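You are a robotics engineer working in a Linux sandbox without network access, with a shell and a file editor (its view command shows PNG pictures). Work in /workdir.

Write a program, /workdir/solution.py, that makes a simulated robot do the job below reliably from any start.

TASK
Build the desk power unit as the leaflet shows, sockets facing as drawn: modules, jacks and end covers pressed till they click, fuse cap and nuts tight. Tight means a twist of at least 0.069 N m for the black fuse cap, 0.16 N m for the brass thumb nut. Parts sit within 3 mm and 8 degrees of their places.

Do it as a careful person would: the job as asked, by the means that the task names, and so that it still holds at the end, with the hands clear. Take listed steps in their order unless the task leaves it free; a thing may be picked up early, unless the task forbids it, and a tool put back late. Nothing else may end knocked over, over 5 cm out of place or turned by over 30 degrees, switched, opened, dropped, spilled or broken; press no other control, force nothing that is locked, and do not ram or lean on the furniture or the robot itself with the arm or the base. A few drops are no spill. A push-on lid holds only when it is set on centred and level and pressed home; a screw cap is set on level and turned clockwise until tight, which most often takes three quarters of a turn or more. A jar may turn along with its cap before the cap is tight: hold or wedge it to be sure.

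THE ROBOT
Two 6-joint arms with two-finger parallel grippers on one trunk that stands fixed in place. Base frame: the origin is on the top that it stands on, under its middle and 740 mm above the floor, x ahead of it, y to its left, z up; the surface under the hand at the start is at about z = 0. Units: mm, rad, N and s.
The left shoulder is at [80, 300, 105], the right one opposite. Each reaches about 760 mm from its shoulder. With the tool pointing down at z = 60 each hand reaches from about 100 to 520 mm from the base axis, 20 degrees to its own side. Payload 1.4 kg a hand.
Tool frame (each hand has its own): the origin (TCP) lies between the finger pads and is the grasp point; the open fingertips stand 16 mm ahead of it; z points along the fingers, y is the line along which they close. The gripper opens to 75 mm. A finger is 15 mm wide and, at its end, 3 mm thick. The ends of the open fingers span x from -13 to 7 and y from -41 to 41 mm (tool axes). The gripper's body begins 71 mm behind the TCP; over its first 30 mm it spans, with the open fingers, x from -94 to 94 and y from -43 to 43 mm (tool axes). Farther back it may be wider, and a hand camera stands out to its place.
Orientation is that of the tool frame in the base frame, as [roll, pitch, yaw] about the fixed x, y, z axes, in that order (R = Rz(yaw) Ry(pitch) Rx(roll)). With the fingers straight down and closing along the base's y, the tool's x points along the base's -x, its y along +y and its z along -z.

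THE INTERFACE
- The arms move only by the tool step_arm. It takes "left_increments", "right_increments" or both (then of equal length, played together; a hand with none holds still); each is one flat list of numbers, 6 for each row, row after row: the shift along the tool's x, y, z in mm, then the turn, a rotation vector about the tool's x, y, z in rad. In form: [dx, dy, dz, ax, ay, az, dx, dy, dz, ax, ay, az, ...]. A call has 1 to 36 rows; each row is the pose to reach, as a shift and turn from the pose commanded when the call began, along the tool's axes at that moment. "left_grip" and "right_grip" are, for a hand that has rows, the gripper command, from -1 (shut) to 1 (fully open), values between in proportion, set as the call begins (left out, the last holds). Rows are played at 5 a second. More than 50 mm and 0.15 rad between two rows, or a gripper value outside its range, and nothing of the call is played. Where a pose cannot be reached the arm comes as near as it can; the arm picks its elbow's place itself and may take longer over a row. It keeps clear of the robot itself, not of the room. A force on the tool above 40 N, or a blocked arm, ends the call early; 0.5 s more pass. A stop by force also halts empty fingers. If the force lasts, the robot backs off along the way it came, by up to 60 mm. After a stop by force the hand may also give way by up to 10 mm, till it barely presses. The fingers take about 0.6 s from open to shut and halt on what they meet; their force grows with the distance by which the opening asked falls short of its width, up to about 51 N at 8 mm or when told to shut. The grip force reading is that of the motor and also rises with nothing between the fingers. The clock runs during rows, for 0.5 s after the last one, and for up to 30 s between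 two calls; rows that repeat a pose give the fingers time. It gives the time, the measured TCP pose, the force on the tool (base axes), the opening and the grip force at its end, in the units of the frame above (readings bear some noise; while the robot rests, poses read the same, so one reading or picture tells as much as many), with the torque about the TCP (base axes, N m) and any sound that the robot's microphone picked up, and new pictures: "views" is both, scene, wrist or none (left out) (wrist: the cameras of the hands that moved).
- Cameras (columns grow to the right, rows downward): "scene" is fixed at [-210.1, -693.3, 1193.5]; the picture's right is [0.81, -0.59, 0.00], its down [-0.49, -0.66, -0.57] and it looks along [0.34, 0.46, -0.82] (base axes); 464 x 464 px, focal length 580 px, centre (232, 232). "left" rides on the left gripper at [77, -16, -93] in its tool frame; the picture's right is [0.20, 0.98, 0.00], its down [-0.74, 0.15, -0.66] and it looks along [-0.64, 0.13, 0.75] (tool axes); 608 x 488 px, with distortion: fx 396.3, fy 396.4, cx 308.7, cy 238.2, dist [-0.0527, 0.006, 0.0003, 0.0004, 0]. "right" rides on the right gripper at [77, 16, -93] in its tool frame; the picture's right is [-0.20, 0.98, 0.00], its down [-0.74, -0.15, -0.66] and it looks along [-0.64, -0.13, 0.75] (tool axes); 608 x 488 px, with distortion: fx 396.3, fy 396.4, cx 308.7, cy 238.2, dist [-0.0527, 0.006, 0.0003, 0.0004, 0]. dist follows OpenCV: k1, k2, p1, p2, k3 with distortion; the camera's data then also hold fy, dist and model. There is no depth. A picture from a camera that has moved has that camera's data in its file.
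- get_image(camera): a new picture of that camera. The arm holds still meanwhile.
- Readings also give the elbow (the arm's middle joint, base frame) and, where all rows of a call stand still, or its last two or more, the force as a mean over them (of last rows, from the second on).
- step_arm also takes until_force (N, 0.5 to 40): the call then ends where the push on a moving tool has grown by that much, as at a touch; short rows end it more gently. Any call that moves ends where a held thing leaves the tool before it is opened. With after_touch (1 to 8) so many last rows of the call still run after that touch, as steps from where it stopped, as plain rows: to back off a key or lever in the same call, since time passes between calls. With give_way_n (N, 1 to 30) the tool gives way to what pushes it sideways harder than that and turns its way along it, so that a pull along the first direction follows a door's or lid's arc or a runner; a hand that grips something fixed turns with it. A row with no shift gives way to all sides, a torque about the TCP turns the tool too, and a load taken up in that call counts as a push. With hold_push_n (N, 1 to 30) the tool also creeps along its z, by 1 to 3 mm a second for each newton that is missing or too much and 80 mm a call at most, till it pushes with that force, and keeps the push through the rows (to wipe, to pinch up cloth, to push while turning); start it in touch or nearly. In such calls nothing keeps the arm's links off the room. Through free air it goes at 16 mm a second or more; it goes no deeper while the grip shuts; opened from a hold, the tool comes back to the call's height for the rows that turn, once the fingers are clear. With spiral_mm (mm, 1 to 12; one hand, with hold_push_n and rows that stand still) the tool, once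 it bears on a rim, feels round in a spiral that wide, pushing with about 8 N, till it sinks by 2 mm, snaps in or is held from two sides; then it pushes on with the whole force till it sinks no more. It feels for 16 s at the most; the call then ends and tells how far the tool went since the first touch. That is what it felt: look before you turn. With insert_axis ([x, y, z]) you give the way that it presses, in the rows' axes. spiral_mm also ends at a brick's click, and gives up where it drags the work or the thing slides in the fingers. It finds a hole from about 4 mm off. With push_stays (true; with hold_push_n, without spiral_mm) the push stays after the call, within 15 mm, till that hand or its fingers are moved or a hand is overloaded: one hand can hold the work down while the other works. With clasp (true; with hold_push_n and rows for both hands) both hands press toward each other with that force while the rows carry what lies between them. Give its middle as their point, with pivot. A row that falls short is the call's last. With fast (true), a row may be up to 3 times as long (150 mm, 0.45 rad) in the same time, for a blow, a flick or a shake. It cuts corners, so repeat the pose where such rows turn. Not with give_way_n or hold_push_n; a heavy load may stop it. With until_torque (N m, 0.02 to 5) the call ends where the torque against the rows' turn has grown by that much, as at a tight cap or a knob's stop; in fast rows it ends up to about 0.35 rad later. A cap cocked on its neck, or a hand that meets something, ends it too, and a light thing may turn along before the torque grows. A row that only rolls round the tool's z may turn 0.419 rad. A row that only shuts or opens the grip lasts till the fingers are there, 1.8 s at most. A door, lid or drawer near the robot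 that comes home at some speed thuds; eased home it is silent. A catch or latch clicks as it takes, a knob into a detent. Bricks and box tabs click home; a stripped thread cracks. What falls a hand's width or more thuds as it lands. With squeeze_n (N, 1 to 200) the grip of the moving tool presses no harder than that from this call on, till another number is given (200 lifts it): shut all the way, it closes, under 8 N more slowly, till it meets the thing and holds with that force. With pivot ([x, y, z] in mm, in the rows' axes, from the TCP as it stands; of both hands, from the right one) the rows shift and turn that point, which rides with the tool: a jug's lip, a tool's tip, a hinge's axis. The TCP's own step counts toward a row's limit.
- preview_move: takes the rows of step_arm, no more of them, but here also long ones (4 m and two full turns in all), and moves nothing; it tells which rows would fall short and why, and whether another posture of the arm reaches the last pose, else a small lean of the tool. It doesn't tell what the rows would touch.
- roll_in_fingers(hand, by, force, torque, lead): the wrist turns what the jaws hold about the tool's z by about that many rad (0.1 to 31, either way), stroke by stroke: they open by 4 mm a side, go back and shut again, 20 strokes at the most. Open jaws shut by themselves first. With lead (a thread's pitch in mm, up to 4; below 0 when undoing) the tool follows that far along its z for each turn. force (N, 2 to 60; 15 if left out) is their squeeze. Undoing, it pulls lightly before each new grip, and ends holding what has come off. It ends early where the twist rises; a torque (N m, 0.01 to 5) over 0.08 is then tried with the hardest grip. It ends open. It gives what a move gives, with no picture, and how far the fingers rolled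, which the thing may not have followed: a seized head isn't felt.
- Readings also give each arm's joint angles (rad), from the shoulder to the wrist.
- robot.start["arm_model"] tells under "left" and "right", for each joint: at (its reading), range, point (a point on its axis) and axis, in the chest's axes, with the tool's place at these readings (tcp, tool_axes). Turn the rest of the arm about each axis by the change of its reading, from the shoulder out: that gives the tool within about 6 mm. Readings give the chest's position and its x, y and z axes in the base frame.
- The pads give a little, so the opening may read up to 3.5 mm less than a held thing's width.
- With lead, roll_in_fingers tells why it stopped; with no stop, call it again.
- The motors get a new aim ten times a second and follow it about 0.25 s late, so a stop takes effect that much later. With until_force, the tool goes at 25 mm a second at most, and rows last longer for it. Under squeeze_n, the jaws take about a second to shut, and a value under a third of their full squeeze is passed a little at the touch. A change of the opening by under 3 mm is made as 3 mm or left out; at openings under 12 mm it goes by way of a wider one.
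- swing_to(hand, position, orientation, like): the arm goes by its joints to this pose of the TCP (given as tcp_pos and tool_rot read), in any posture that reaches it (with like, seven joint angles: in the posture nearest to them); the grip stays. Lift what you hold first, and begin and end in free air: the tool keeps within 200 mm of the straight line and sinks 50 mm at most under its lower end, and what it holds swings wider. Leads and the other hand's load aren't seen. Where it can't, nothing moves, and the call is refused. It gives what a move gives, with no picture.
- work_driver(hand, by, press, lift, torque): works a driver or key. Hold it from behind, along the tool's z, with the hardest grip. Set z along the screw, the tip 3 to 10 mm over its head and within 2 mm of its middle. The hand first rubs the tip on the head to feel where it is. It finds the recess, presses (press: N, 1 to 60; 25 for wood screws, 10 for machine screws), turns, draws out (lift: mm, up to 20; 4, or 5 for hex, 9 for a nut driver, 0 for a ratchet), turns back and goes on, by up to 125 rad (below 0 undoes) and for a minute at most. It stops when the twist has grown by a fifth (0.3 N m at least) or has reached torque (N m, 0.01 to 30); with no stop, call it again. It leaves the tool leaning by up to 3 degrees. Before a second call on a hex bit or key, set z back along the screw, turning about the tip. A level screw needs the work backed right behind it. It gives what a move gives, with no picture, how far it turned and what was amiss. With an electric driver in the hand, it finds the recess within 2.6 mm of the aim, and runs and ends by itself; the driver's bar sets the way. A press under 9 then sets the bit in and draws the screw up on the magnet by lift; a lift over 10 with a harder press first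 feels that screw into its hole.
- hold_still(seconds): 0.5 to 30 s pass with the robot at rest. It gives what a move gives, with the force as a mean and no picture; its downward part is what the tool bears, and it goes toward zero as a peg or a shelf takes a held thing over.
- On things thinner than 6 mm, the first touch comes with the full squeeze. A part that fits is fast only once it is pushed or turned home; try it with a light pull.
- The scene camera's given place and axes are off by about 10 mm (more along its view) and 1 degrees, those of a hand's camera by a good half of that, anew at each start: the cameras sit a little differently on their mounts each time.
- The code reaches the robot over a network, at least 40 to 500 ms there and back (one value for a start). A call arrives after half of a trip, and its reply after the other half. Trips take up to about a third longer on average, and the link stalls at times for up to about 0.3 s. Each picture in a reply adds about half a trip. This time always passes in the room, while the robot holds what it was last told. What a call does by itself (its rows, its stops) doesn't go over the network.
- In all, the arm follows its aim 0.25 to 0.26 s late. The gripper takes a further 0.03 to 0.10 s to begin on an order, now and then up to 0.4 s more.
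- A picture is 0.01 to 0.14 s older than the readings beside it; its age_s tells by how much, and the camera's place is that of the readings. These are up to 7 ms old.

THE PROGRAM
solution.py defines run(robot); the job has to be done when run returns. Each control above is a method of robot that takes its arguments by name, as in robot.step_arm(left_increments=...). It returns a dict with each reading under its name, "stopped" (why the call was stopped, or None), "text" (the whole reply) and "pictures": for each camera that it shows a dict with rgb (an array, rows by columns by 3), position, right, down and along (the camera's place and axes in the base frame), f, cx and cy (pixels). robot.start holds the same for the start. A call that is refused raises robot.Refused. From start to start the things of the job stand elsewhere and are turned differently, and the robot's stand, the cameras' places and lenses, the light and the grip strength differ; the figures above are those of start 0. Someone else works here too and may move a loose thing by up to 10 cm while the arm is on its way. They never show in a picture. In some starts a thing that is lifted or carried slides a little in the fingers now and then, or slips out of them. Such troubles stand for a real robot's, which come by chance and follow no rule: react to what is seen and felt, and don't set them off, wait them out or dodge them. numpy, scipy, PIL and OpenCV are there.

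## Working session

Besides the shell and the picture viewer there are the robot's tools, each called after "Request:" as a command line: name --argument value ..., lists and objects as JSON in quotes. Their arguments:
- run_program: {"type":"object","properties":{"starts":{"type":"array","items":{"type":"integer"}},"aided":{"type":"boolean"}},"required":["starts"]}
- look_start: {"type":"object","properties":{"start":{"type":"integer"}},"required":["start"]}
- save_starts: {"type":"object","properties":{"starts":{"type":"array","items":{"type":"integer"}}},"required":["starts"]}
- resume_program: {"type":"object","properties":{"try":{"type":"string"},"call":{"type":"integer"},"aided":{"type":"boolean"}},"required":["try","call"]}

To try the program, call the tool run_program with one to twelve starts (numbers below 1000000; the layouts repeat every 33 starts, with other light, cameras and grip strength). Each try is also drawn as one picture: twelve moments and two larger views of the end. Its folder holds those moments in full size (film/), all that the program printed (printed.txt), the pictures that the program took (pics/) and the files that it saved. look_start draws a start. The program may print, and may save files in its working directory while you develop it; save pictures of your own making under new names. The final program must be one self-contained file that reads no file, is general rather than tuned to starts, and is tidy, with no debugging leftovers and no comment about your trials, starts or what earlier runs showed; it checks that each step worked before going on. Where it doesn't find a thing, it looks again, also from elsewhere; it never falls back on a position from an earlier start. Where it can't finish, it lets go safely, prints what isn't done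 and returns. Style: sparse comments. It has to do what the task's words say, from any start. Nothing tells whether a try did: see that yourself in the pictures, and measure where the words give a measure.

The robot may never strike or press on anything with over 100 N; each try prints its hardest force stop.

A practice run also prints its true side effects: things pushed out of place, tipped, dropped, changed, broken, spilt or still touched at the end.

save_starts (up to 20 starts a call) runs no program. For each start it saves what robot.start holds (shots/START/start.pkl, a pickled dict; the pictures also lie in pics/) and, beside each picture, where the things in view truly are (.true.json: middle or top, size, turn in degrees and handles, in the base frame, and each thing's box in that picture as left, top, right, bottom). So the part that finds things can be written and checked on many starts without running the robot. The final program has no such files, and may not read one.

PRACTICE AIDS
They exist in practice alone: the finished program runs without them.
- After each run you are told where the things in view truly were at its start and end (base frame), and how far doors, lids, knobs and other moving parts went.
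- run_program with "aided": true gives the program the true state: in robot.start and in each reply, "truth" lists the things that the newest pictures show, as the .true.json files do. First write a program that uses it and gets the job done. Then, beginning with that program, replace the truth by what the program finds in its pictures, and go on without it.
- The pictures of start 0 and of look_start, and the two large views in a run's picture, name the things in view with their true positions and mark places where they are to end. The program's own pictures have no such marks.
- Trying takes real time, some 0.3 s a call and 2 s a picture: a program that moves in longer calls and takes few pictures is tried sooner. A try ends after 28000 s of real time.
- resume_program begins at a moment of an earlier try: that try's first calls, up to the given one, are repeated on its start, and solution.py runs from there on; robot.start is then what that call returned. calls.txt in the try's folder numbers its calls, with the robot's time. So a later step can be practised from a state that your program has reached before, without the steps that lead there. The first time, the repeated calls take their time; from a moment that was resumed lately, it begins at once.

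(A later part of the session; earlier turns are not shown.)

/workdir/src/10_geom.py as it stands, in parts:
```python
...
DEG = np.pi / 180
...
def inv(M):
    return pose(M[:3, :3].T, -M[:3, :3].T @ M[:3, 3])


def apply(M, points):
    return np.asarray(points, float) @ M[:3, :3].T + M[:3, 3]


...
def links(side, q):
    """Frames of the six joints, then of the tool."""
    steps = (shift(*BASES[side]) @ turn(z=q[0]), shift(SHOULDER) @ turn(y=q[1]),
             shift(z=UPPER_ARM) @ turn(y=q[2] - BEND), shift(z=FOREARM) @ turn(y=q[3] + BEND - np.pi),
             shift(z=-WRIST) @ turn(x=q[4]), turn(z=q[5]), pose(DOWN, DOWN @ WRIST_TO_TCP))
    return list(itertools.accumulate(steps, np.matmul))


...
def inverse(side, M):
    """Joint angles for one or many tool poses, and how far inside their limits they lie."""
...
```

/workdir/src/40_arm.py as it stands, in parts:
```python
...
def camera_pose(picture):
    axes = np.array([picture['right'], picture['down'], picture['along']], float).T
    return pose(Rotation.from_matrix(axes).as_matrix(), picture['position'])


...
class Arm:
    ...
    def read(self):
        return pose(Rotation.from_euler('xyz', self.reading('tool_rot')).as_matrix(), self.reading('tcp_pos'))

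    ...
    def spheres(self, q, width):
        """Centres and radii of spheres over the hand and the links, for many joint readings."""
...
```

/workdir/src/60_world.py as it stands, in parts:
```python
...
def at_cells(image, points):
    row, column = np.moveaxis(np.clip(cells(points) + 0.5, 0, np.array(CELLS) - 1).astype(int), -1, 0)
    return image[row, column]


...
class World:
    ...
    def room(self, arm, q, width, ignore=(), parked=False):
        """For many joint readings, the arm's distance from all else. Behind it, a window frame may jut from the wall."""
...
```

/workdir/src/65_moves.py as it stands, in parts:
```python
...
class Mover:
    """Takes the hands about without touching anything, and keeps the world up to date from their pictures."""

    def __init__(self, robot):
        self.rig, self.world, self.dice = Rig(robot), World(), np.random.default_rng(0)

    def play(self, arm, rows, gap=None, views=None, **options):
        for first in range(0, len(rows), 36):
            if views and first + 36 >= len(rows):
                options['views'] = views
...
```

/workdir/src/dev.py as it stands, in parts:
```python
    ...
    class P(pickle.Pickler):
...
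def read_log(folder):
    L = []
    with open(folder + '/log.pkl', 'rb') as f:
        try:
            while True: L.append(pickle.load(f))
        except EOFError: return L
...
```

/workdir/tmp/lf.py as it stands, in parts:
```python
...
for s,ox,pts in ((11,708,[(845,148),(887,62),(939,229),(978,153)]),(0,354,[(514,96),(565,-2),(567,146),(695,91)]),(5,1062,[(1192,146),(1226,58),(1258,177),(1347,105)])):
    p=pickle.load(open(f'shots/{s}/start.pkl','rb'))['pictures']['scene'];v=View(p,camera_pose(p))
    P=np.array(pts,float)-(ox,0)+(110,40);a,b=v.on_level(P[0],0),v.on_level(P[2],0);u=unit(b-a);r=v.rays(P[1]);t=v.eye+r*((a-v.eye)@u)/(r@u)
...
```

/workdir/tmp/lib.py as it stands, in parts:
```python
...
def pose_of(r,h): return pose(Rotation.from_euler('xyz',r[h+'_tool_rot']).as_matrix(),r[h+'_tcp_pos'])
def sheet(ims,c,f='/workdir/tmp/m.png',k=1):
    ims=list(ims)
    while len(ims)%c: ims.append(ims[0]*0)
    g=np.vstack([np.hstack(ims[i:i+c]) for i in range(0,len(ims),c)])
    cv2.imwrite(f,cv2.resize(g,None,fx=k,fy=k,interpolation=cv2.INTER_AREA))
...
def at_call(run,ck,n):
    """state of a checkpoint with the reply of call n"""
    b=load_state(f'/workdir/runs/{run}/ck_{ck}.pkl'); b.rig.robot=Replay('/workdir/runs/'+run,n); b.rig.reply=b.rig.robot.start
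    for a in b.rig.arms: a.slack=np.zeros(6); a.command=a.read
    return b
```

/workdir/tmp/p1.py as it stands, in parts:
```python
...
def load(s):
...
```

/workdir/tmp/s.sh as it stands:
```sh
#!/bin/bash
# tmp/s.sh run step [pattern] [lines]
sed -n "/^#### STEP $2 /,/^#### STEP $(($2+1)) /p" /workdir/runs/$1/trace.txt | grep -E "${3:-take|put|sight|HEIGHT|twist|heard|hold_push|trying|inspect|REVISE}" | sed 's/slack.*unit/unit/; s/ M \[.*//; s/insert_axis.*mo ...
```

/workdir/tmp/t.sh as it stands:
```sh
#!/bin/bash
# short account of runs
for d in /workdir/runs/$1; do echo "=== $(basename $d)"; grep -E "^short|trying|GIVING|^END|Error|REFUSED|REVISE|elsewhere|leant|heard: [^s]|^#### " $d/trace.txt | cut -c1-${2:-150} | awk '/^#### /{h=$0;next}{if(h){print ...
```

Request:
run_program --starts '[202,207,210,214,216,228]'

```text
start 202: the program ran to its end; ended at 2163 s after 793 calls; force stops 1, the hardest at 43 N; side effects: none; picture: runs/026_start202/film.png
truly, at the start (base frame, mm): cartridge fuse middle [474.0, -132.0, 21.0], turned -83.0 degrees; fascia frame middle [381.0, 77.0, 9.0], turned -86.0 degrees; black switch module middle [171.0, 317.0, 11.0], turned -13.0 degrees; yellow fuse module middle [110.0, 502.0, 11.0], turned 151.0 degrees; white socket module middle [307.0, 616.0, 20.0], turned -110.0 degrees; white socket module middle [456.0, 356.0, 20.0], turned -125.0 degrees; red socket module middle [554.0, 426.0, 20.0], turned 59.0 degrees; black data module middle [143.0, -115.0, 20.0], turned 103.0 degrees; blue number module middle [527.0, -236.0, 11.0], turned -158.0 degrees; blue data jack middle [565.0, -303.0, 7.0], turned -174.0 degrees; green data jack middle [118.0, -24.0, 7.0], turned -127.0 degrees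; orange data jack middle [170.0, -258.0, 7.0], turned -2.0 degrees; purple data jack middle [464.0, -28.0, 7.0], turned -118.0 degrees; black fuse cap middle [168.0, -196.0, 10.0], turned -140.0 degrees; brass thumb nut middle [467.0, 21.0, 7.0], turned -24.0 degrees; black end cover middle [443.0, 461.0, 9.0], turned -59.0 degrees
truly, at the end (base frame, mm): fascia frame middle [284.0, 148.0, 37.0], turned -90.0 degrees; black switch module middle [284.0, 317.0, 28.0], turned 89.0 degrees; yellow fuse module middle [284.0, 295.0, 29.0], turned 89.0 degrees; white socket module middle [284.0, 216.0, 26.0], turned -91.0 degrees; white socket module middle [284.0, 171.0, 26.0], turned -90.0 degrees; white socket module middle [284.0, 261.0, 26.0], turned -91.0 degrees; red socket module middle [284.0, 126.0, 26.0], turned -91.0 degrees; grey charger module middle [284.0, 92.0, 26.0], turned 90.0 degrees; black data module middle [284.0, 36.0, 26.0], turned -90.0 degrees; blue number module middle [284.0, -20.0, 26.0], turned -90.0 degrees; black fuse cap middle [284.0, 295.0, 56.0], turned 92.0 degrees; brass thumb nut middle [284.0, 346.0, 52.0], turned -122.0 degrees; black end cover middle [283.0, 371.0, 26.0], turned -89.0 degrees; brass thumb nut middle [284.0, -49.0, 52.0], turned -60.0 degrees; black end cover middle [284.0, -75.0, 26.0], turned 90.0 degrees; power unit housing middle [284.0, 148.0, 27.0], turned -90.0 degrees

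start 207: the program ran to its end; ended at 2143 s after 775 calls; force stops 0; side effects: none; picture: runs/026_start207/film.png
truly, at the start (base frame, mm): fascia frame middle [292.0, 78.0, 9.0], turned -95.0 degrees; black switch module middle [395.0, 267.0, 11.0], turned -21.0 degrees; white socket module middle [124.0, 570.0, 20.0], turned -96.0 degrees; white socket module middle [484.0, 365.0, 20.0], turned -22.0 degrees; white socket module middle [273.0, 347.0, 20.0], turned -104.0 degrees; red socket module middle [365.0, 376.0, 20.0], turned -75.0 degrees; grey charger module middle [393.0, 591.0, 11.0], turned -20.0 degrees; black data module middle [304.0, -411.0, 20.0], turned -134.0 degrees; blue data jack middle [373.0, -251.0, 7.0], turned -13.0 degrees; green data jack middle [70.0, -62.0, 7.0], turned -157.0 degrees; orange data jack middle [-31.0, -120.0, 7.0], turned -162.0 degrees; purple data jack middle [147.0, -344.0, 7.0], turned 136.0 degrees; black fuse cap middle [390.0, -120.0, 10.0], turned 80.0 degrees; brass thumb nut middle [379.0, 115.0, 7.0], turned 141.0 degrees; black end cover middle [400.0, 434.0, 20.0], turned -96.0 degrees; brass thumb nut middle [231.0, -248.0, 7.0], turned -90.0 degrees
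truly, at the end (base frame, mm): fascia frame middle [183.0, 97.0, 37.0], turned -90.0 degrees; black switch module middle [184.0, 267.0, 28.0], turned -90.0 degrees; yellow fuse module middle [184.0, 244.0, 29.0], turned 89.0 degrees; white socket module middle [184.0, 165.0, 26.0], turned -90.0 degrees; white socket module middle [184.0, 120.0, 26.0], turned -90.0 degrees; white socket module middle [184.0, 210.0, 26.0], turned -90.0 degrees; red socket module middle [184.0, 75.0, 26.0], turned -91.0 degrees; grey charger module middle [183.0, 42.0, 26.0], turned 90.0 degrees; black data module middle [183.0, -15.0, 26.0], turned -90.0 degrees; blue data jack middle [183.0, 17.0, 42.0], turned -90.0 degrees; green data jack middle [183.0, -4.0, 42.0], turned 90.0 degrees; orange data jack middle [183.0, -25.0, 42.0], turned 90.0 degrees; purple data jack middle [183.0, -46.0, 42.0], turned -91.0 degrees; black fuse cap middle [184.0, 244.0, 56.0], turned -63.0 degrees; brass thumb nut middle [184.0, 295.0, 52.0], turned 1.0 degrees; black end cover middle [183.0, -125.0, 26.0], turned -90.0 degrees

start 210: the program ran to its end; ended at 1811 s after 657 calls; force stops 0; side effects: none; picture: runs/026_start210/film.png
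truly, at the start (base frame, mm): cartridge fuse middle [463.0, -393.0, 21.0], turned -56.0 degrees; fascia frame middle [372.0, -49.0, 9.0], turned -87.0 degrees; black switch module middle [468.0, 119.0, 11.0], turned -16.0 degrees; yellow fuse module middle [229.0, 236.0, 23.0], turned -109.0 degrees; white socket module middle [214.0, 423.0, 20.0], turned -107.0 degrees; white socket module middle [345.0, 223.0, 20.0], turned -100.0 degrees; white socket module middle [328.0, 301.0, 20.0], turned -77.0 degrees; red socket module middle [444.0, 236.0, 20.0], turned -49.0 degrees; grey charger module middle [296.0, 415.0, 20.0], turned -79.0 degrees; black data module middle [196.0, -528.0, 20.0], turned -115.0 degrees; blue number module middle [137.0, -186.0, 11.0], turned -72.0 degrees; blue data jack middle [260.0, -443.0, 7.0], turned 139.0 degrees; green data jack middle [463.0, -238.0, 7.0], turned -141.0 degrees; orange data jack middle [530.0, -294.0, 7.0], turned -104.0 degrees; purple data jack middle [165.0, -290.0, 7.0], turned -9.0 degrees; black fuse cap middle [433.0, -492.0, 10.0], turned 176.0 degrees
truly, at the end (base frame, mm): fascia frame middle [284.0, -51.0, 37.0], turned -90.0 degrees; black switch module middle [284.0, 117.0, 28.0], turned 90.0 degrees; yellow fuse module middle [284.0, 94.0, 29.0], turned -91.0 degrees; white socket module middle [284.0, -29.0, 26.0], turned -91.0 degrees; white socket module middle [284.0, 16.0, 26.0], turned -90.0 degrees; white socket module middle [284.0, 61.0, 26.0], turned -90.0 degrees; red socket module middle [284.0, -74.0, 26.0], turned -90.0 degrees; black data module middle [284.0, -165.0, 26.0], turned -90.0 degrees; blue number module middle [284.0, -221.0, 26.0], turned 90.0 degrees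; green data jack middle [284.0, -154.0, 42.0], turned 90.0 degrees; orange data jack middle [284.0, -175.0, 42.0], turned 89.0 degrees; purple data jack middle [284.0, -196.0, 42.0], turned 90.0 degrees; black fuse cap middle [284.0, 94.0, 56.0], turned -84.0 degrees; brass thumb nut middle [284.0, -249.0, 52.0], turned 27.0 degrees; black end cover middle [284.0, -275.0, 26.0], turned 91.0 degrees; brass thumb nut middle [284.0, 146.0, 52.0], turned 10.0 degrees

start 214: the program ran to its end; ended at 256 s after 79 calls; force stops 2, the hardest at 53 N; side effects: pu switch is still touched; picture: runs/026_start214/film.png
truly, at the start (base frame, mm): cartridge fuse middle [421.0, -139.0, 21.0], turned -92.0 degrees; fascia frame middle [394.0, 136.0, 9.0], turned -89.0 degrees; black switch module middle [525.0, 477.0, 11.0], turned -15.0 degrees; yellow fuse module middle [189.0, 437.0, 23.0], turned -97.0 degrees; white socket module middle [130.0, 533.0, 20.0], turned -125.0 degrees; white socket module middle [255.0, 435.0, 20.0], turned 178.0 degrees; white socket module middle [343.0, 511.0, 20.0], turned -95.0 degrees; red socket module middle [331.0, 429.0, 20.0], turned -62.0 degrees; grey charger module middle [303.0, 641.0, 20.0], turned -108.0 degrees; black data module middle [503.0, -332.0, 20.0], turned 66.0 degrees; blue number module middle [362.0, -309.0, 11.0], turned -153.0 degrees; blue data jack middle [158.0, 119.0, 7.0], turned -72.0 degrees; orange data jack middle [97.0, 23.0, 7.0], turned -132.0 degrees; purple data jack middle [336.0, 135.0, 7.0], turned 176.0 degrees; black end cover middle [412.0, 408.0, 20.0], turned -80.0 degrees; brass thumb nut middle [347.0, -150.0, 7.0], turned 79.0 degrees
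truly, at the end (base frame, mm): cartridge fuse middle [421.0, -139.0, 21.0], turned -92.0 degrees; fascia frame middle [394.0, 136.0, 9.0], turned -89.0 degrees; black switch module middle [264.0, 301.0, 101.0], turned 0.0 degrees; yellow fuse module middle [189.0, 437.0, 23.0], turned -97.0 degrees; white socket module middle [130.0, 533.0, 20.0], turned -125.0 degrees; white socket module middle [255.0, 435.0, 20.0], turned 178.0 degrees; white socket module middle [343.0, 511.0, 20.0], turned -95.0 degrees; red socket module middle [331.0, 429.0, 20.0], turned -62.0 degrees; grey charger module middle [303.0, 641.0, 20.0], turned -108.0 degrees; black data module middle [503.0, -332.0, 20.0], turned 66.0 degrees; blue number module middle [362.0, -309.0, 11.0], turned -153.0 degrees; blue data jack middle [158.0, 119.0, 7.0], turned -72.0 degrees; green data jack middle [282.0, -132.0, 7.0], turned 27.0 degrees; orange data jack middle [97.0, 23.0, 7.0], turned -132.0 degrees; purple data jack middle [336.0, 135.0, 7.0], turned 176.0 degrees; black fuse cap middle [554.0, -202.0, 10.0], turned 27.0 degrees

start 216: the program ran to its end; ended at 1621 s after 493 calls; force stops 0; side effects: none; picture: runs/026_start216/film.png
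truly, at the start (base frame, mm): cartridge fuse middle [459.0, -430.0, 21.0], turned -95.0 degrees; fascia frame middle [403.0, -148.0, 9.0], turned -87.0 degrees; black switch module middle [128.0, -15.0, 11.0], turned 117.0 degrees; white socket module middle [253.0, 265.0, 20.0], turned -61.0 degrees; white socket module middle [235.0, 139.0, 20.0], turned -85.0 degrees; white socket module middle [364.0, 135.0, 20.0], turned -120.0 degrees; red socket module middle [493.0, -54.0, 20.0], turned 13.0 degrees; grey charger module middle [275.0, 385.0, 11.0], turned -50.0 degrees; black data module middle [232.0, -471.0, 20.0], turned -96.0 degrees; blue number module middle [601.0, -425.0, 11.0], turned 92.0 degrees; blue data jack middle [82.0, -467.0, 7.0], turned 97.0 degrees; green data jack middle [144.0, -454.0, 7.0], turned 8.0 degrees; orange data jack middle [488.0, -330.0, 7.0], turned -130.0 degrees; purple data jack middle [120.0, -363.0, 7.0], turned -144.0 degrees; black fuse cap middle [364.0, -504.0, 10.0], turned -101.0 degrees; brass thumb nut middle [551.0, -609.0, 7.0], turned -26.0 degrees
truly, at the end (base frame, mm): cartridge fuse middle [459.0, -430.0, 21.0], turned -95.0 degrees; fascia frame middle [403.0, -148.0, 9.0], turned -87.0 degrees; black switch module middle [284.0, 17.0, 28.0], turned -89.0 degrees; yellow fuse module middle [284.0, -6.0, 29.0], turned 90.0 degrees; white socket module middle [284.0, -39.0, 26.0], turned -90.0 degrees; white socket module middle [284.0, -84.0, 26.0], turned -90.0 degrees; white socket module middle [284.0, -129.0, 26.0], turned -90.0 degrees; red socket module middle [284.0, -174.0, 26.0], turned -89.0 degrees; grey charger module middle [284.0, -208.0, 26.0], turned 90.0 degrees; black data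 module middle [284.0, -264.0, 26.0], turned -90.0 degrees; blue number module middle [284.0, -327.0, 41.0], turned 91.0 degrees; blue data jack middle [82.0, -467.0, 7.0], turned 97.0 degrees; green data jack middle [144.0, -454.0, 7.0], turned 8.0 degrees; orange data jack middle [488.0, -330.0, 7.0], turned -130.0 degrees; purple data jack middle [120.0, -363.0, 7.0], turned -144.0 degrees; black fuse cap middle [364.0, -504.0, 10.0], turned -101.0 degrees

start 228: the program ran to its end; ended at 1952 s after 688 calls; force stops 0; side effects: none; picture: runs/026_start228/film.png
truly, at the start (base frame, mm): cartridge fuse middle [452.0, -282.0, 21.0], turned -94.0 degrees; fascia frame middle [364.0, 12.0, 9.0], turned -91.0 degrees; black switch module middle [140.0, 47.0, 11.0], turned 45.0 degrees; yellow fuse module middle [227.0, 555.0, 11.0], turned -88.0 degrees; white socket module middle [238.0, 379.0, 20.0], turned -96.0 degrees; white socket module middle [309.0, 326.0, 20.0], turned -111.0 degrees; white socket module middle [350.0, 445.0, 20.0], turned -80.0 degrees; red socket module middle [458.0, 248.0, 20.0], turned 107.0 degrees; grey charger module middle [305.0, 520.0, 11.0], turned -125.0 degrees; black data module middle [353.0, -279.0, 20.0], turned 87.0 degrees; blue number module middle [165.0, -286.0, 11.0], turned 23.0 degrees; blue data jack middle [242.0, -365.0, 7.0], turned -67.0 degrees; green data jack middle [544.0, -265.0, 7.0], turned -52.0 degrees; orange data jack middle [65.0, -74.0, 7.0], turned -133.0 degrees; purple data jack middle [195.0, 109.0, 7.0], turned 93.0 degrees; black fuse cap middle [454.0, -429.0, 10.0], turned -22.0 degrees
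truly, at the end (base frame, mm): fascia frame middle [283.0, 47.0, 37.0], turned -90.0 degrees; white socket module middle [283.0, 70.0, 26.0], turned -90.0 degrees; red socket module middle [283.0, 25.0, 26.0], turned -90.0 degrees; grey charger module middle [283.0, -8.0, 26.0], turned 90.0 degrees; black data module middle [283.0, -65.0, 26.0], turned -90.0 degrees; blue number module middle [283.0, -121.0, 26.0], turned -89.0 degrees; blue data jack middle [283.0, -34.0, 42.0], turned -90.0 degrees; green data jack middle [283.0, -55.0, 42.0], turned -90.0 degrees; orange data jack middle [283.0, -76.0, 42.0], turned -91.0 degrees; purple data jack middle [283.0, -97.0, 42.0], turned -90.0 degrees; brass thumb nut middle [283.0, -150.0, 52.0], turned 83.0 degrees; black end cover middle [283.0, 271.0, 26.0], turned -90.0 degrees; brass thumb nut middle [283.0, 245.0, 52.0], turned 63.0 degrees; black end cover middle [283.0, -175.0, 26.0], turned 90.0 degrees; drilled wooden block middle [452.0, -282.0, 8.0], turned -94.0 degrees; power unit housing middle [283.0, 48.0, 27.0], turned -90.0 degrees
```

```bash
cd /workdir; tmp/t.sh '026*' 130
```

```text
=== 026_start202
  19 REVISE -blue jack[ 564. -302.    7.] +blue jack[ 564. -302.    7.]
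  20 REVISE -white socket[306. 489.  20.] -switch module[434. 456.  11.] +white socket[306. 489.  20.] +end cover[441. 461.   9.] 
  21 REVISE +charger module[379. 649.  11.] +fuse module[105. 503.  11.]
  22 REVISE -fuse module[106. 502.  11.] +fuse module[106. 503.  11.]
  26 REVISE +red socket[551. 427.  20.]
  27 REVISE -switch module[168. 316.  11.] +switch module[168. 317.  11.]
short []
#### STEP 0 switch module
trying again: stopped in row 7 (left hand): the force on the tool changed by as much as was asked; the commanded pose now lies on 
#### STEP 2 white socket
trying again: stopped in row 5 (left hand): the held thing left the tool; the commanded pose is now the measured one
#### STEP 4 white socket
  138 REVISE +white socket[453. 367.  20.]
#### STEP 18 end cover
trying again: stopped in row 26 (left hand): the held thing left the tool; the commanded pose is now the measured one
#### STEP 19 end cover
  711 REVISE +switch module[294. 628.  22.]
  712 REVISE +fuse cap[298. 661.  10.]
  714 REVISE -switch module[294. 628.  22.] -fuse cap[298. 660.  10.] +end cover[285. 641.   9.]
trying again: stopped in row 6 (left hand): the held thing left the tool; the commanded pose is now the measured one
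  727 REVISE +end cover[280. 546.   9.]
trying again: stopped in row 5 (right hand): the force on the tool passed its limit at 43 N (the readings are from after the stop)
END built 20 t=2162.5
=== 026_start207
  19 REVISE -end cover[400. 434.  19.] +fuse module[202. 462.  23.] +end cover[363. 518.  19.] +end cover[401. 433.  19.] +charger
short []
#### STEP 9 blue jack
trying again: the blue jack is not in the fingers as it should be
  226 REVISE +blue jack[ 382. -315.    7.]
#### STEP 19 end cover
END built 20 t=2142.9
=== 026_start210
  19 REVISE -purple jack[ 162. -293.    7.] +purple jack[ 163. -293.    7.]
  20 REVISE -data module[ 196. -531.   20.] +data module[ 196. -531.   20.]
short []
#### STEP 6 charger module
trying again: the charger module is not in the fingers as it should be
  137 REVISE +charger module[350. 447.  20.]
  147 REVISE +fuse cap[445.  60.  10.]
#### STEP 19 end cover
END built 20 t=1810.7
=== 026_start214
  19 REVISE +fuse module[190. 438.  23.] +white socket[345. 511.  20.] +switch module[527. 476.  11.]
  20 REVISE -red socket[333. 429.  20.] +red socket[332. 429.  20.] +end cover[471. 587.   9.]
  21 REVISE +data module[ 502. -332.   20.]
  22 REVISE -data module[ 502. -331.   20.] +data module[ 502. -331.   20.]
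  24 REVISE -switch module[527. 476.  11.] +switch module[527. 476.  11.] +charger module[305. 643.  20.]
  25 REVISE +white socket[132. 534.  20.]
short []
#### STEP 0 switch module
   [32] the left forearm leant on something, up to 39 N | stopped in row 27 (left hand): the arm was blocked (forearm on something
   [33] the left forearm leant on something, up to 12 N
trying again: stopped in row 27 (left hand): the arm was blocked (forearm on something outside); the commanded pose is now the mea
   [35] the left forearm leant on something, up to 42 N | stopped in row 8 (left hand): the arm was blocked (forearm on something 
   [36] the left forearm leant on something, up to 18 N
trying again: stopped in row 8 (left hand): the arm was blocked (forearm on something outside); the commanded pose is now the meas
   [38] the left forearm leant on something, up to 38 N | stopped in row 4 (left hand): the arm was blocked (forearm on something 
   [39] the left forearm leant on something, up to 20 N
trying again: stopped in row 4 (left hand): the arm was blocked (forearm on something outside); the commanded pose is now the meas
   [40] the left forearm leant on something, up to 11 N
  44 REVISE +switch module[526. 476.  11.]
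   [51] the left forearm leant on something, up to 18 N | stopped in row 28 (left hand): the force on the tool passed its limit at
trying again: stopped in row 28 (left hand): the force on the tool passed its limit at 53 N (the readings are from after the stop)
   [54] the left forearm leant on something, up to 10 N | stopped in row 8 (left hand): the force on the tool passed its limit at 
trying again: stopped in row 8 (left hand): the force on the tool passed its limit at 40 N (the readings are from after the stop);
   [59] the left forearm leant on something, up to 53 N | stopped in row 5 (left hand): the arm was blocked (forearm on something 
   [60] the left forearm leant on something, up to 63 N
trying again: stopped in row 5 (left hand): the arm was blocked (forearm on something outside); the commanded pose is now the meas
   [61] the left forearm leant on something, up to 22 N | stopped in row 4 (left hand): the arm was blocked (forearm on something 
trying again: stopped in row 4 (left hand): the arm was blocked (forearm on something outside); the commanded pose is now the meas
   [64] the left forearm leant on something, up to 14 N | stopped in row 3 (left hand): the arm was blocked (forearm on something 
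trying again: stopped in row 3 (left hand): the arm was blocked (forearm on something outside); the commanded pose is now the meas
   [67] the left forearm leant on something, up to 41 N | stopped in row 3 (left hand): the arm was blocked (forearm on something 
   [68] the left forearm leant on something, up to 7 N
trying again: stopped in row 3 (left hand): the arm was blocked (forearm on something outside); the commanded pose is now the meas
   [69] the left forearm leant on something, up to 17 N | stopped in row 3 (left hand): the arm was blocked (forearm on something 
   [70] the left forearm leant on something, up to 13 N
trying again: stopped in row 3 (left hand): the arm was blocked (forearm on something outside); the commanded pose is now the meas
   [72] the left forearm leant on something, up to 41 N | stopped in row 3 (left hand): the arm was blocked (forearm on something 
   [73] the left forearm leant on something, up to 12 N
trying again: stopped in row 3 (left hand): the arm was blocked (forearm on something outside); the commanded pose is now the meas
   [74] the left forearm leant on something, up to 5 N
   [75] the left forearm leant on something, up to 40 N | stopped in row 3 (left hand): the arm was blocked (forearm on something 
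   [76] the left forearm leant on something, up to 9 N
GIVING UP stopped in row 3 (left hand): the arm was blocked (forearm on something outside); the commanded pose is now the measured
   [77] the left forearm leant on something, up to 18 N | stopped in row 2 (left hand): the arm was blocked; the commanded pose is
   [78] the left forearm leant on something, up to 4 N
   [79] the left forearm leant on something, up to 23 N
END built 0 t=256.0
=== 026_start216
  19 REVISE -fuse cap[ 362. -505.   10.] -green jack[ 141. -453.    7.] -fuse cap[ 126. -354.   10.] +green jack[ 141. -454.    7.
  20 REVISE +number module[ 598. -425.   11.] +thumb nut[ 550. -609.    7.]
  22 REVISE -thumb nut[ 550. -609.    7.] +thumb nut[ 550. -609.    7.]
  27 REVISE -white socket[254. 266.  20.] +white socket[254. 266.  20.] +fuse cap[473. 415.  10.]
  28 REVISE -fuse cap[473. 415.  10.]
  29 REVISE -orange jack[ 486. -330.    7.] +orange jack[ 486. -330.    7.]
  30 REVISE +red socket[493. -55.  20.]
short []
#### STEP 8 number module
trying again: the number module is not in its place
  235 REVISE +fuse cap[108. -63.  10.]
  237 REVISE -fuse cap[ 361. -504.   10.] +fuse cap[ 361. -504.   10.]
  239 REVISE -fuse cap[ 361. -504.   10.] +fuse cap[ 361. -503.   10.]
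  240 REVISE -fuse cap[108. -63.  10.]
  256 REVISE +fuse cap[ 339. -635.   10.]
  257 REVISE -fuse cap[ 362. -504.   10.] -fuse cap[ 339. -634.   10.] +fuse cap[ 361. -504.   10.]
      2 trying again: the number module is nowhere to be seen
  284 REVISE +fuse cap[ 233. -293.   10.]
  285 REVISE -fuse cap[ 232. -293.   10.]
  286 REVISE +fuse cap[ 229. -385.   10.]
  287 REVISE -fuse cap[ 361. -504.   10.] +fuse cap[ 362. -504.   10.]
  289 REVISE -fuse cap[ 228. -385.   10.]
  300 REVISE -green jack[ 142. -454.    7.] +green jack[ 142. -454.    7.]
  301 REVISE -purple jack[ 118. -362.    7.] -green jack[ 141. -454.    7.] +green jack[ 142. -454.    7.] +purple jack[ 118. -362
trying again: the number module is nowhere to be seen
  306 REVISE +fuse cap[ 398. -615.   10.]
  307 REVISE -fuse cap[ 362. -504.   10.] -fuse cap[ 398. -615.   10.] +fuse cap[ 362. -504.   10.]
  313 REVISE +fuse cap[207. 197.  10.]
  314 REVISE -fuse cap[ 361. -504.   10.] +fuse cap[ 361. -504.   10.]
  315 REVISE -fuse cap[207. 197.  10.]
trying again: the number module is nowhere to be seen
  330 REVISE +fuse cap[ 217. -324.   10.]
  331 REVISE -fuse cap[ 361. -504.   10.] -fuse cap[ 217. -324.   10.] +fuse cap[ 361. -504.   10.]
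  340 REVISE +fuse cap[ 501. -707.   10.]
  341 REVISE -fuse cap[ 501. -707.   10.] +fuse cap[ 330. -695.   10.]
  344 REVISE -fuse cap[ 361. -504.   10.] -fuse cap[ 330. -695.   10.] +fuse cap[ 362. -504.   10.]
  345 REVISE +fuse cap[286. 219.  10.]
  346 REVISE -fuse cap[287. 219.  10.]
trying again: the number module is nowhere to be seen
  356 REVISE -fuse cap[ 361. -504.   10.] +fuse cap[ 362. -504.   10.]
  360 REVISE +fuse cap[539. 329.  10.]
  361 REVISE -fuse cap[539. 329.  10.]
trying again: the number module is nowhere to be seen
  381 REVISE +fuse cap[ 505. -126.   10.]
  382 REVISE -fuse cap[ 505. -126.   10.]
  386 REVISE +fuse cap[ 408. -687.   10.]
  387 REVISE -fuse cap[ 362. -505.   10.] +fuse cap[ 362. -505.   10.]
  390 REVISE -fuse cap[ 408. -687.   10.]
      3 trying again: the number module is nowhere to be seen
  445 REVISE +fuse cap[ 415. -650.   10.]
  446 REVISE -fuse cap[ 362. -504.   10.] -fuse cap[ 415. -650.   10.] +fuse cap[ 362. -504.   10.]
  451 REVISE +fuse cap[ 157. -338.   10.]
  452 REVISE -fuse cap[ 363. -504.   10.] -fuse cap[ 156. -338.   10.] +fuse cap[ 362. -504.   10.]
trying again: the number module is nowhere to be seen
  486 REVISE +fuse cap[  13. -589.   10.]
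  487 REVISE -fuse cap[  14. -589.   10.]
GIVING UP the number module is nowhere to be seen
END built 8 t=1621.0
=== 026_start228
  19 REVISE -fuse module[228. 557.  11.] -fuse cap[324. 497.  10.] +charger module[306. 522.  11.] +fuse module[228. 557.  11.]
  20 REVISE +white socket[352. 446.  20.] +end cover[494. 402.  19.] +switch module[600. 462.  11.]
  21 REVISE -switch module[600. 462.  11.] +end cover[608. 466.   9.]
  22 REVISE -green jack[ 543. -265.    7.] +green jack[ 543. -265.    7.]
  23 REVISE -end cover[494. 402.  19.] +end cover[494. 402.  19.]
  24 REVISE +number module[ 163. -286.   11.]
short []
#### STEP 0 switch module
  37 REVISE +switch module[ 165. -119.   11.]
#### STEP 1 fuse module
  77 REVISE -white socket[238. 380.  20.] -white socket[309. 326.  20.]
#### STEP 3 white socket
  111 REVISE -blue jack[ 240. -365.    7.] +blue jack[ 240. -365.    7.]
  112 REVISE -number module[ 163. -286.   11.] +number module[ 163. -286.   11.]
  114 REVISE +white socket[237. 380.  20.]
#### STEP 4 white socket
  133 REVISE -data module[ 351. -279.   20.] +data module[ 351. -279.   20.]
  141 REVISE +white socket[308. 327.  20.]
#### STEP 8 number module
trying again: stopped in row 5 (right hand): the held thing left the tool; the commanded pose is now the measured one
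  235 REVISE +number module[ 220. -283.   22.]
#### STEP 19 end cover
END built 20 t=1952.0
```

```bash
cd /workdir && ls runs/026_start214/film | head -20; tmp/s.sh 026_start214 0 "." 16 220; cat > tmp/j.py <<'E'
import os; os.environ['QUIET']='1'
exec(open('tmp/lib.py').read())
run=sys.argv[1];ns=[int(x) for x in sys.argv[3:]];side=sys.argv[2]
for e in read_log('/workdir/runs/'+run):
    if e[0] in ns:
        r=e[3];M=pose_of(r,side);q=inverse(side,M)[0];F=links(side,q)
        print(e[0],'q',(q/DEG).round(),'tcp',M[:3,3].round(),'elbow',F[2][:3,3].round(),'wrist',F[3][:3,3].round(),'F',r[side+'_wrist_force'])
E
python3 tmp/j.py 026_start214 left 31 32 33 35 38 51 54 59 60 67 72
```

```text
00_0s.png
01_16s.png
02_38s.png
03_51s.png
04_72s.png
05_98s.png
06_123s.png
07_143s.png
08_175s.png
09_201s.png
10_237s.png
11_256s.png
#### STEP 0 switch module
 take switch module at [527. 476. 11.] up 0.1 left tilt -38 w 45 cost 2.4 via [[180.0, 220.0]]
 27 travel r [ 261. -301. 119.] miss [ 1.3 -0.8 -0.9]
 28 travel l [507. 482. 70.] miss [-0.2 0.6 2.2]
 28 look l unit 0.00 [284.7 148.4 -90.1]
 28 inspect switch module True [-0. -0.01 -0.01 -0.01 0. 0. ] switch module 1.24
 29 glide [507.1 481.3 25.9] miss [ 0.1 -0.5 0.4] [ 0.1 -0.1 -0.2] F [2.7, 1.2, 1.8]
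 30 wait (5, 0) {'squeeze_n': 30} moved [-0.5 0.3 -0.6] gap 44.1 29.9 F [-0.8, -0.2, 1.2]
 31 glide [506.8 481.1 68. ] miss [ 0.2 -0.4 -2.3] [-0.1 0.1 -0. ] F [-0.2, -0.5, -1.5]
 31 load gap -0.6 sup 0.95 moved [ 0.06 0.52 -0.57 0.11 0.2 0.15]
 put [180. 640. 0.] up 1.0 tipped 8 tilt 40
 [32] the left forearm leant on something, up to 39 N | stopped in row 27 (left hand): the arm was blocked (forearm on something outside); the commanded pose is now the measured one
 [33] the left forearm leant on something, up to 12 N
trying again: stopped in row 27 (left hand): the arm was blocked (forearm on something outside); the commanded pose is now the measured one
 34 wait () {'views': 'wrist'} moved [0. 0. 0.] gap 44.1 29.2 F [-0.7, -0.7, -1.0]
 34 load gap -0.6 sup 0.94 moved [ 0.29 0.08 -0.26 0.11 -0.1 -0.02]
31 q [ 26.  31.  82.  39. -23. -36.] tcp [511. 477.  61.] elbow [201. 370. 331.] wrist [423. 480. 287.] F [-0.2, -0.5, -1.5]
32 q [ 85.  14.  96.  65. -39.  79.] tcp [226. 628. 155.] elbow [ 67. 385. 361.] wrist [ 88. 634. 332.] F [5.8, 1.0, 2.2]
33 q [ 74.  13.  88.  66. -38.  60.] tcp [287. 599. 196.] elbow [ 82. 375. 363.] wrist [153. 617. 376.] F [-0.4, -1.6, -1.3]
35 q [ 85.  14.  96.  64. -39.  79.] tcp [226. 629. 155.] elbow [ 67. 384. 361.] wrist [ 88. 634. 332.] F [5.9, -1.4, 0.8]
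38 q [ 85.  14.  96.  66. -39.  79.] tcp [226. 626. 155.] elbow [ 67. 386. 361.] wrist [ 89. 635. 333.] F [5.6, 2.7, 2.5]
51 q [ 85.  16. 100.  64. -38.  87.] tcp [228. 622. 128.] elbow [ 69. 392. 359.] wrist [ 91. 637. 305.] F [-0.5, 0.8, 0.7]
54 q [ 85.  16. 104.  68. -39.  88.] tcp [227. 596. 114.] elbow [ 69. 394. 358.] wrist [ 91. 635. 288.] F [-0.2, 0.5, 0.1]
59 q [ 91.  14. 100.  77. -40.  82.] tcp [193. 598. 149.] elbow [ 58. 382. 362.] wrist [ 52. 631. 319.] F [15.2, -17.4, 1.1]
60 q [ 89.  12. 101.  77. -40.  82.] tcp [203. 588. 155.] elbow [ 61. 373. 364.] wrist [ 64. 622. 326.] F [-0.9, 4.8, 0.3]
67 q [ 91.  13. 101.  73. -39.  85.] tcp [196. 602. 141.] elbow [ 59. 380. 362.] wrist [ 57. 628. 315.] F [1.8, -1.4, 0.6]
72 q [ 90.  13. 102.  73. -39.  85.] tcp [197. 602. 140.] elbow [ 60. 380. 362.] wrist [ 59. 628. 314.] F [1.0, -1.3, 1.1]
```

View /workdir/runs/026_start214/film.png

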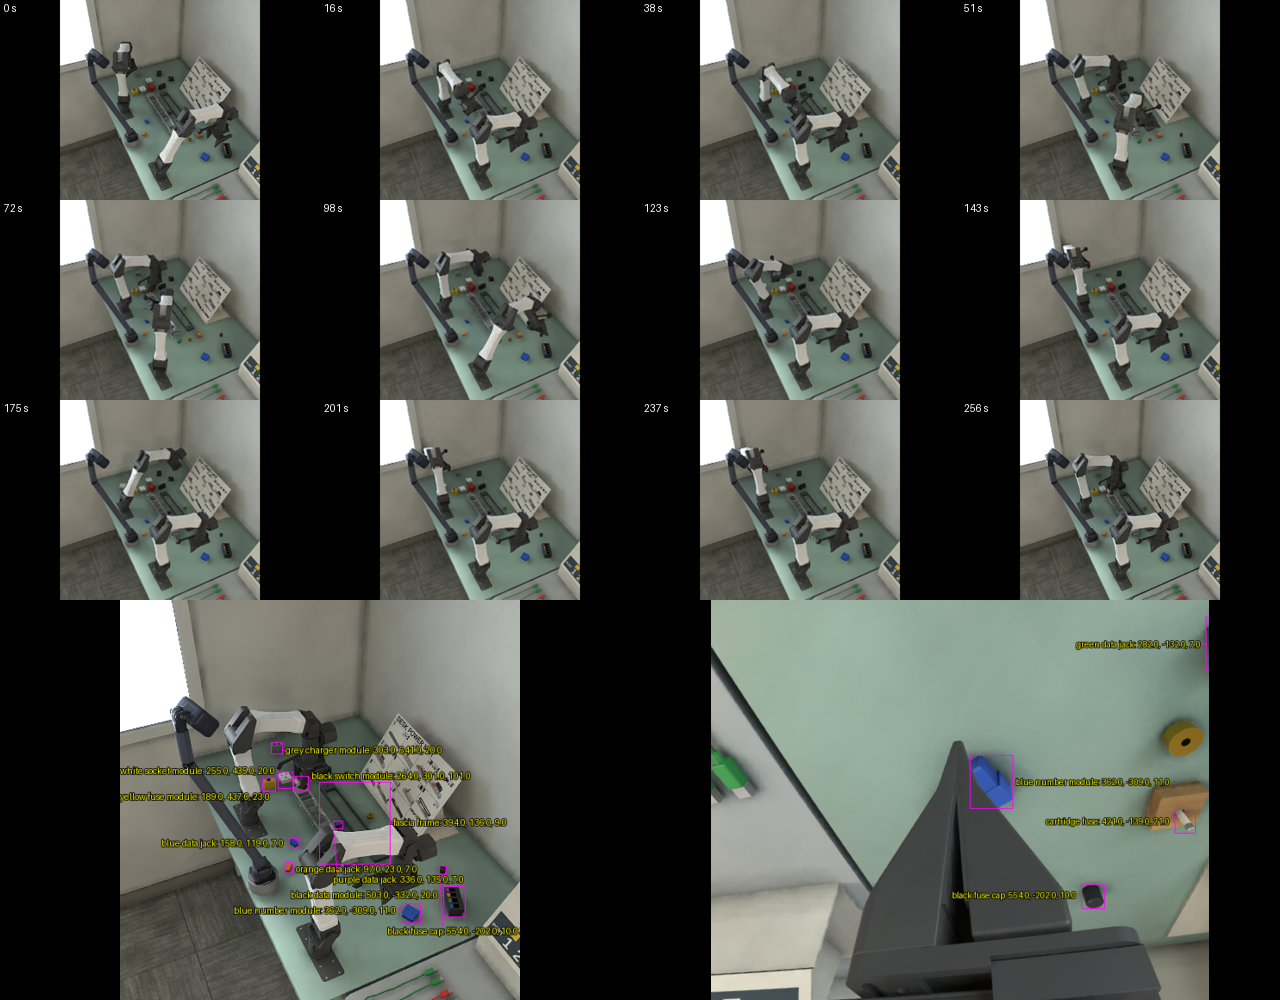

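```bash
cd /workdir && cat > tmp/w1.py <<'E'
import os; os.environ['QUIET']='1'
exec(open('tmp/lib.py').read())
ims=[]
for s in range(33):
    p=pickle.load(open(f'shots/{s}/start.pkl','rb'))['pictures']['scene'];im=np.ascontiguousarray(p['rgb'][:,:,::-1]);cv2.putText(im,str(s),(5,450),0,1.3,(0,255,255),3);ims.append(im)
sheet(ims,7,k=.42)
E
python3 tmp/w1.py
```

```text
(no output)
```

View /workdir/tmp/m.png

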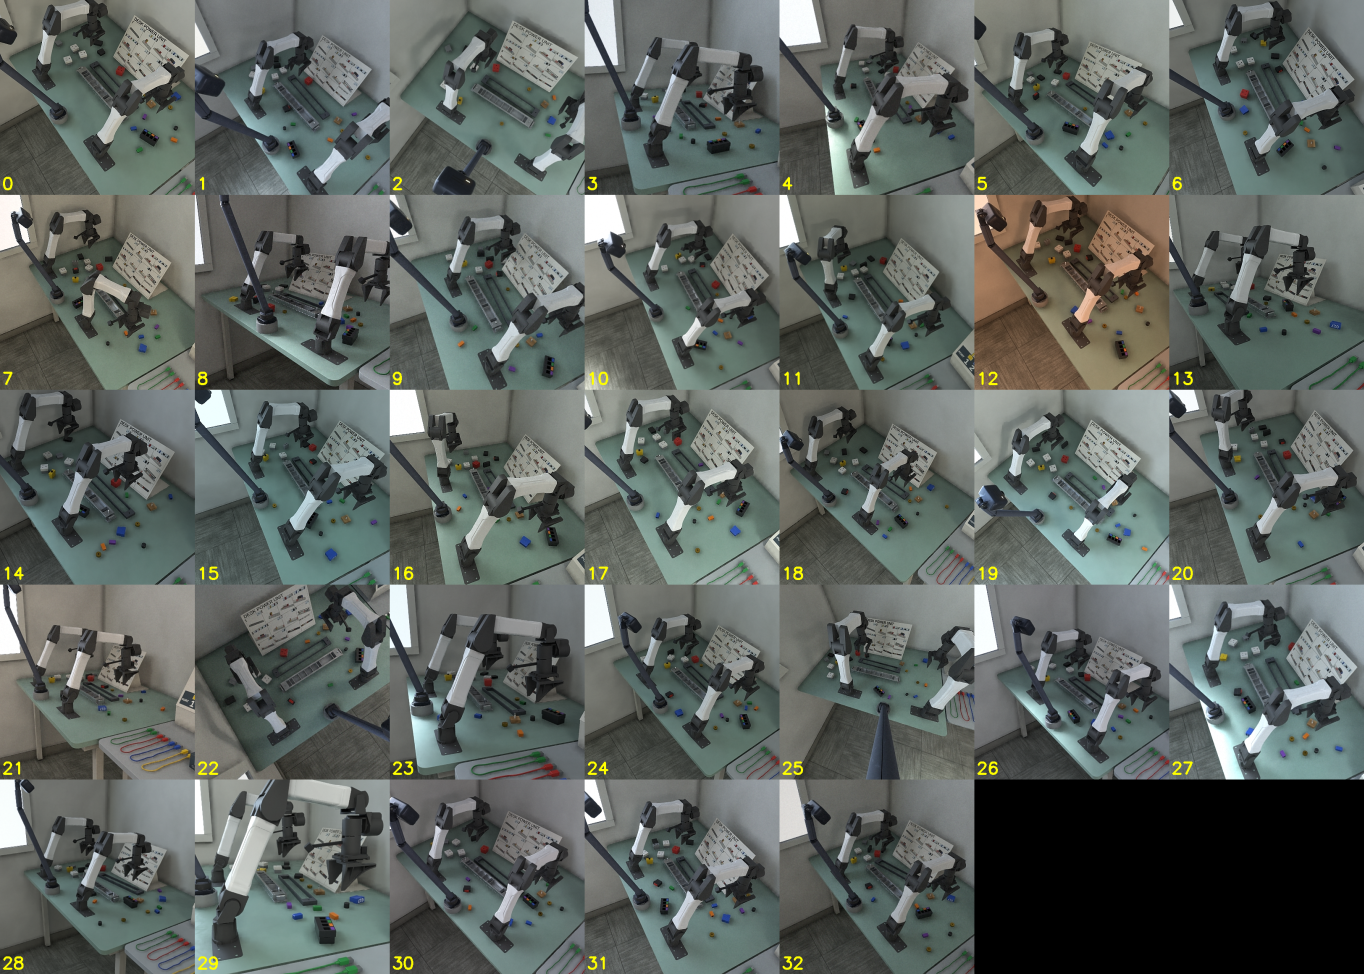

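```bash
cd /workdir && ls runs/026_start214/ck_* runs/025_start104/ck_398.pkl; cat > tmp/w2.py <<'E'
import os; os.environ['QUIET']='1'
exec(open('tmp/lib.py').read())
ims=[]
for run,calls in (('026_start214',(32,51,59,60,67)),('025_start104',())):
    ck=min(int(f.split('_')[-1][:-4]) for f in glob.glob(f'runs/{run}/ck_*'))
    b=at_call(run,ck,ck);w=b.world;arm=b.rig.arms[0]
    ys=np.arange(300,900,2.);edge=[ys[np.argmax(at_cells(w.inside,np.c_[0*ys+x,ys,0*ys])<0)] for x in (0,90,200,300,400)];print(run,'far',w.far,'edge',edge)
    log=list(read_log('/workdir/runs/'+run))
    for e in log:
        if e[0] in calls or (not calls and 'forearm' in str(e[3].get('stopped'))):
            q=inverse('left',pose_of(e[3],'left'))[0];P,R=arm.spheres(q[None],44);i=np.argmax(P[0,:,1]+R);print(e[0],(q/DEG).round(),'wrist',P[0,-2].round(),'motor',P[0,-1].round(),'max y',P[0,i].round(),R[i],w.room(arm,q[None],44).round(1))
    p=log[0][3]['pictures']['scene'] if 'scene' in log[0][3]['pictures'] else None
    if p:
        rgb=p['rgb'] if p['rgb'].ndim==3 else cv2.imdecode(p['rgb'],1)
        im=cv2.resize(np.ascontiguousarray(rgb[:,:,::-1]),None,fx=2,fy=2);C=camera_pose(p)
        pr=lambda X:tuple(np.int32(2*((lambda l:l[:2]/l[2])(apply(inv(C),X))*p['f']+(p['cx'],p['cy']))))
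        y=np.median(edge)
        for x in range(-200,701,100): cv2.line(im,pr((x,y,0)),pr((x,y,500)),(0,0,255) if x else (255,0,0),1)
        for z in range(0,501,100): cv2.line(im,pr((-200,y,z)),pr((700,y,z)),(0,0,255),1)
        ims.append(im[:500,:650])
sheet(ims,2)
E
python3 tmp/w2.py
```

```text
runs/025_start104/ck_398.pkl
runs/026_start214/ck_26.pkl
026_start214 far 750.0 edge [np.float64(754.0), np.float64(752.0), np.float64(752.0), np.float64(750.0), np.float64(750.0)]
32 [ 85.  14.  96.  65. -39.  79.] wrist [ 88. 634. 332.] motor [ 94. 706. 263.] max y [ 94. 706. 263.] 44.0 [1.2]
51 [ 85.  16. 100.  64. -38.  87.] wrist [ 91. 637. 305.] motor [ 98. 704. 231.] max y [ 98. 704. 231.] 44.0 [2.9]
59 [ 91.  14. 100.  77. -40.  82.] wrist [ 52. 631. 319.] motor [ 51. 684. 235.] max y [ 51. 684. 235.] 44.0 [12.]
60 [ 89.  12. 101.  77. -40.  82.] wrist [ 64. 622. 326.] motor [ 65. 677. 243.] max y [ 65. 677. 243.] 44.0 [12.]
67 [ 91.  13. 101.  73. -39.  85.] wrist [ 57. 628. 315.] motor [ 56. 684. 233.] max y [ 56. 684. 233.] 44.0 [12.]
025_start104 far 748.0 edge [np.float64(602.0), np.float64(602.0), np.float64(600.0), np.float64(600.0), np.float64(600.0)]
560 [ 84. -23. 138.  55. -28.  93.] wrist [ 78. 463. 301.] motor [ 86. 542. 240.] max y [ 86. 542. 240.] 44.0 [9.6]
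563 [ 84. -24. 139.  51. -28.  94.] wrist [ 76. 461. 296.] motor [ 85. 543. 239.] max y [ 85. 543. 239.] 44.0 [9.6]
566 [ 84. -23. 137.  57. -28.  94.] wrist [ 77. 464. 303.] motor [ 85. 542. 241.] max y [ 85. 542. 241.] 44.0 [9.6]
```

View /workdir/tmp/m.png

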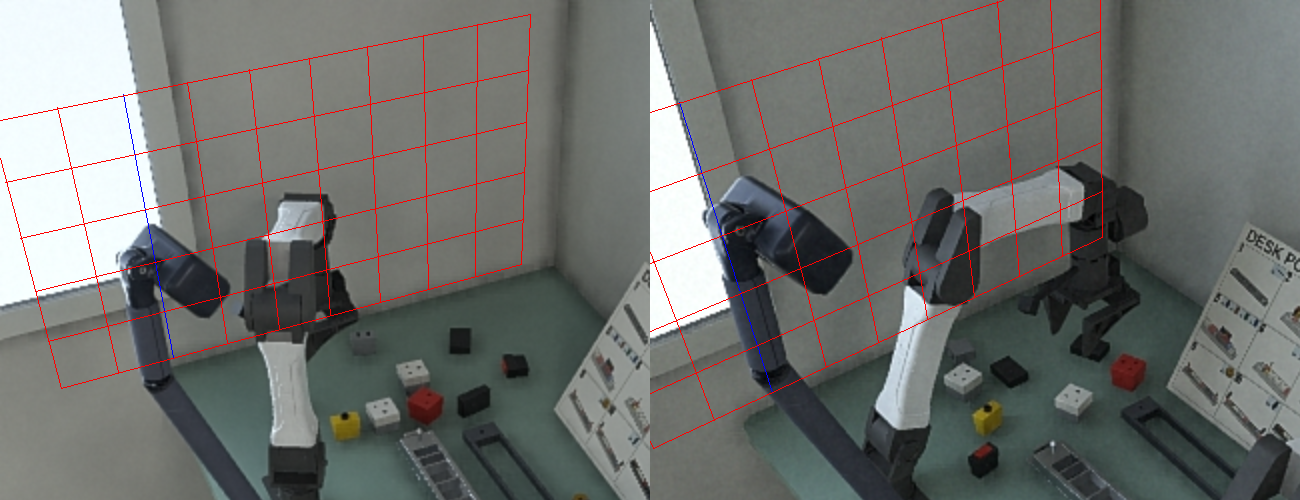

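```bash
cd /workdir && tmp/s.sh 026_start216 8 "take|put|sight|HEIGHT|heard|hold_push|trying|inspect|load|glide" 42 150 | tail -28
```

```text
 put [ 240. -580. 0.] up 1.0 tipped 0 tilt -53
 214 load gap -0.4 sup 0.94 moved [-0.22 -0.03 0.31 -0.02 -0.09 0.02]
 215 glide [ 230.5 -580.4 40.1] miss [ 0.8 -0.8 0.7] [-0.1 -0. -0.2] F [-0.5, -0.5, 2.5]
 217 glide [ 231.4 -581.2 82.7] miss [ 0.6 -0.3 -1.7] [0.1 0. 0.1] F [0.3, -0.3, -1.1]
 take number module at [ 241. -581. 20.] up 1.0 right tilt 0 w 45 cost 0.1 via []
 218 inspect number module True [-0. 0. 0. 0. 0. -0.01] number module 1.2
 219 glide [ 241.3 -581.1 38.4] miss [ 0.3 -0.3 0. ] [-0.2 -0.1 -0. ] F [-0.2, -0.4, 0.7]
 221 glide [ 240.6 -581.4 81.5] miss [-0.5 -0. -1.9] [ 0. 0. -0.1] F [0.3, 0.8, -1.7]
 221 load gap -0.4 sup 0.86 moved [-0.82 -0.3 -0.11 0.05 -0.04 -0.04]
 222 load gap -0.4 sup 0.82 moved [-0.14 -0.09 0.2 -0.03 -0. -0.03]
 222 sight [ 1.3 0.3 38.1] tilt [0. 0.3]
 223 glide [ 282.9 -318.8 69.4] miss [ 0. 0.7 -0. ] [-0. 0. -0.] F [2.1, -1.5, 0.5]
 223 load gap -0.4 sup 0.79 moved [-1.29 -0.34 1.06 0.1 -1.17 0.13]
 223 sight [ 1.9 -0.2 23.6] tilt [-1.3 0.3]
 224 glide [ 283.4 -318.9 69.4] miss [-0.1 -0.7 -1.2] [-0.5 -0.1 -0.2] F [0.7, -0.5, 0.0]
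 224 load gap -0.4 sup 0.82 moved [ 0.07 0.03 0.1 -0.09 0.57 0.08]
 224 sight [ 0.4 -0. 23.6] tilt [-0. -0.1]
 225 glide [ 283.5 -317.9 68.4] miss [-0.2 -0. -0.7] [-0. -0.1 -0.1] F [-1.4, -0.5, -0.9]
 226 glide [ 283.5 -317.9 68.4] miss [-0.2 -0. -0.7] [-0. -0.1 -0.1] F [-1.6, -0.6, -0.4]
 227 glide [ 284.5 -318.6 69.2] miss [ 0.8 -0.7 0.1] [-0.2 -0.2 -0.2] F [-0.9, 0.5, -1.1]
 228 glide [ 284.1 -318.9 68.9] miss [ 0.4 -1. -0.2] [-0. 0.2 0.1] F [0.2, 0.5, 0.2]
 229 glide [ 283.1 -318.4 64.1] miss [-0.5 -0.5 1.5] [-0. 0.3 0.2] F [1.6, -0.9, 5.5]
 229 load gap -0.4 sup 0.86 moved [-0.16 0.06 0.28 -0.06 0.04 0.01]
 229 sight [ 0.7 -0.5 18.5] tilt [-0. 0.2]
 230 glide [ 283.6 -322.1 56.3] miss [-0. -4.7 4.8] [-1.3 -0.1 -0.2] F [-0.3, -7.0, 19.4]
 232 glide [ 284.4 -323.8 79.9] miss [ 1.3 -0.1 -0.5] [-0.1 0. -0. ] F [0.4, -0.2, -0.9]
trying again: the number module is not in its place
 234 glide [ 285. -323.7 102.8] miss [ 0.6 -0.3 -0. ] [ 0. 0. -0.] F [-1.3, 1.0, -2.4]
```

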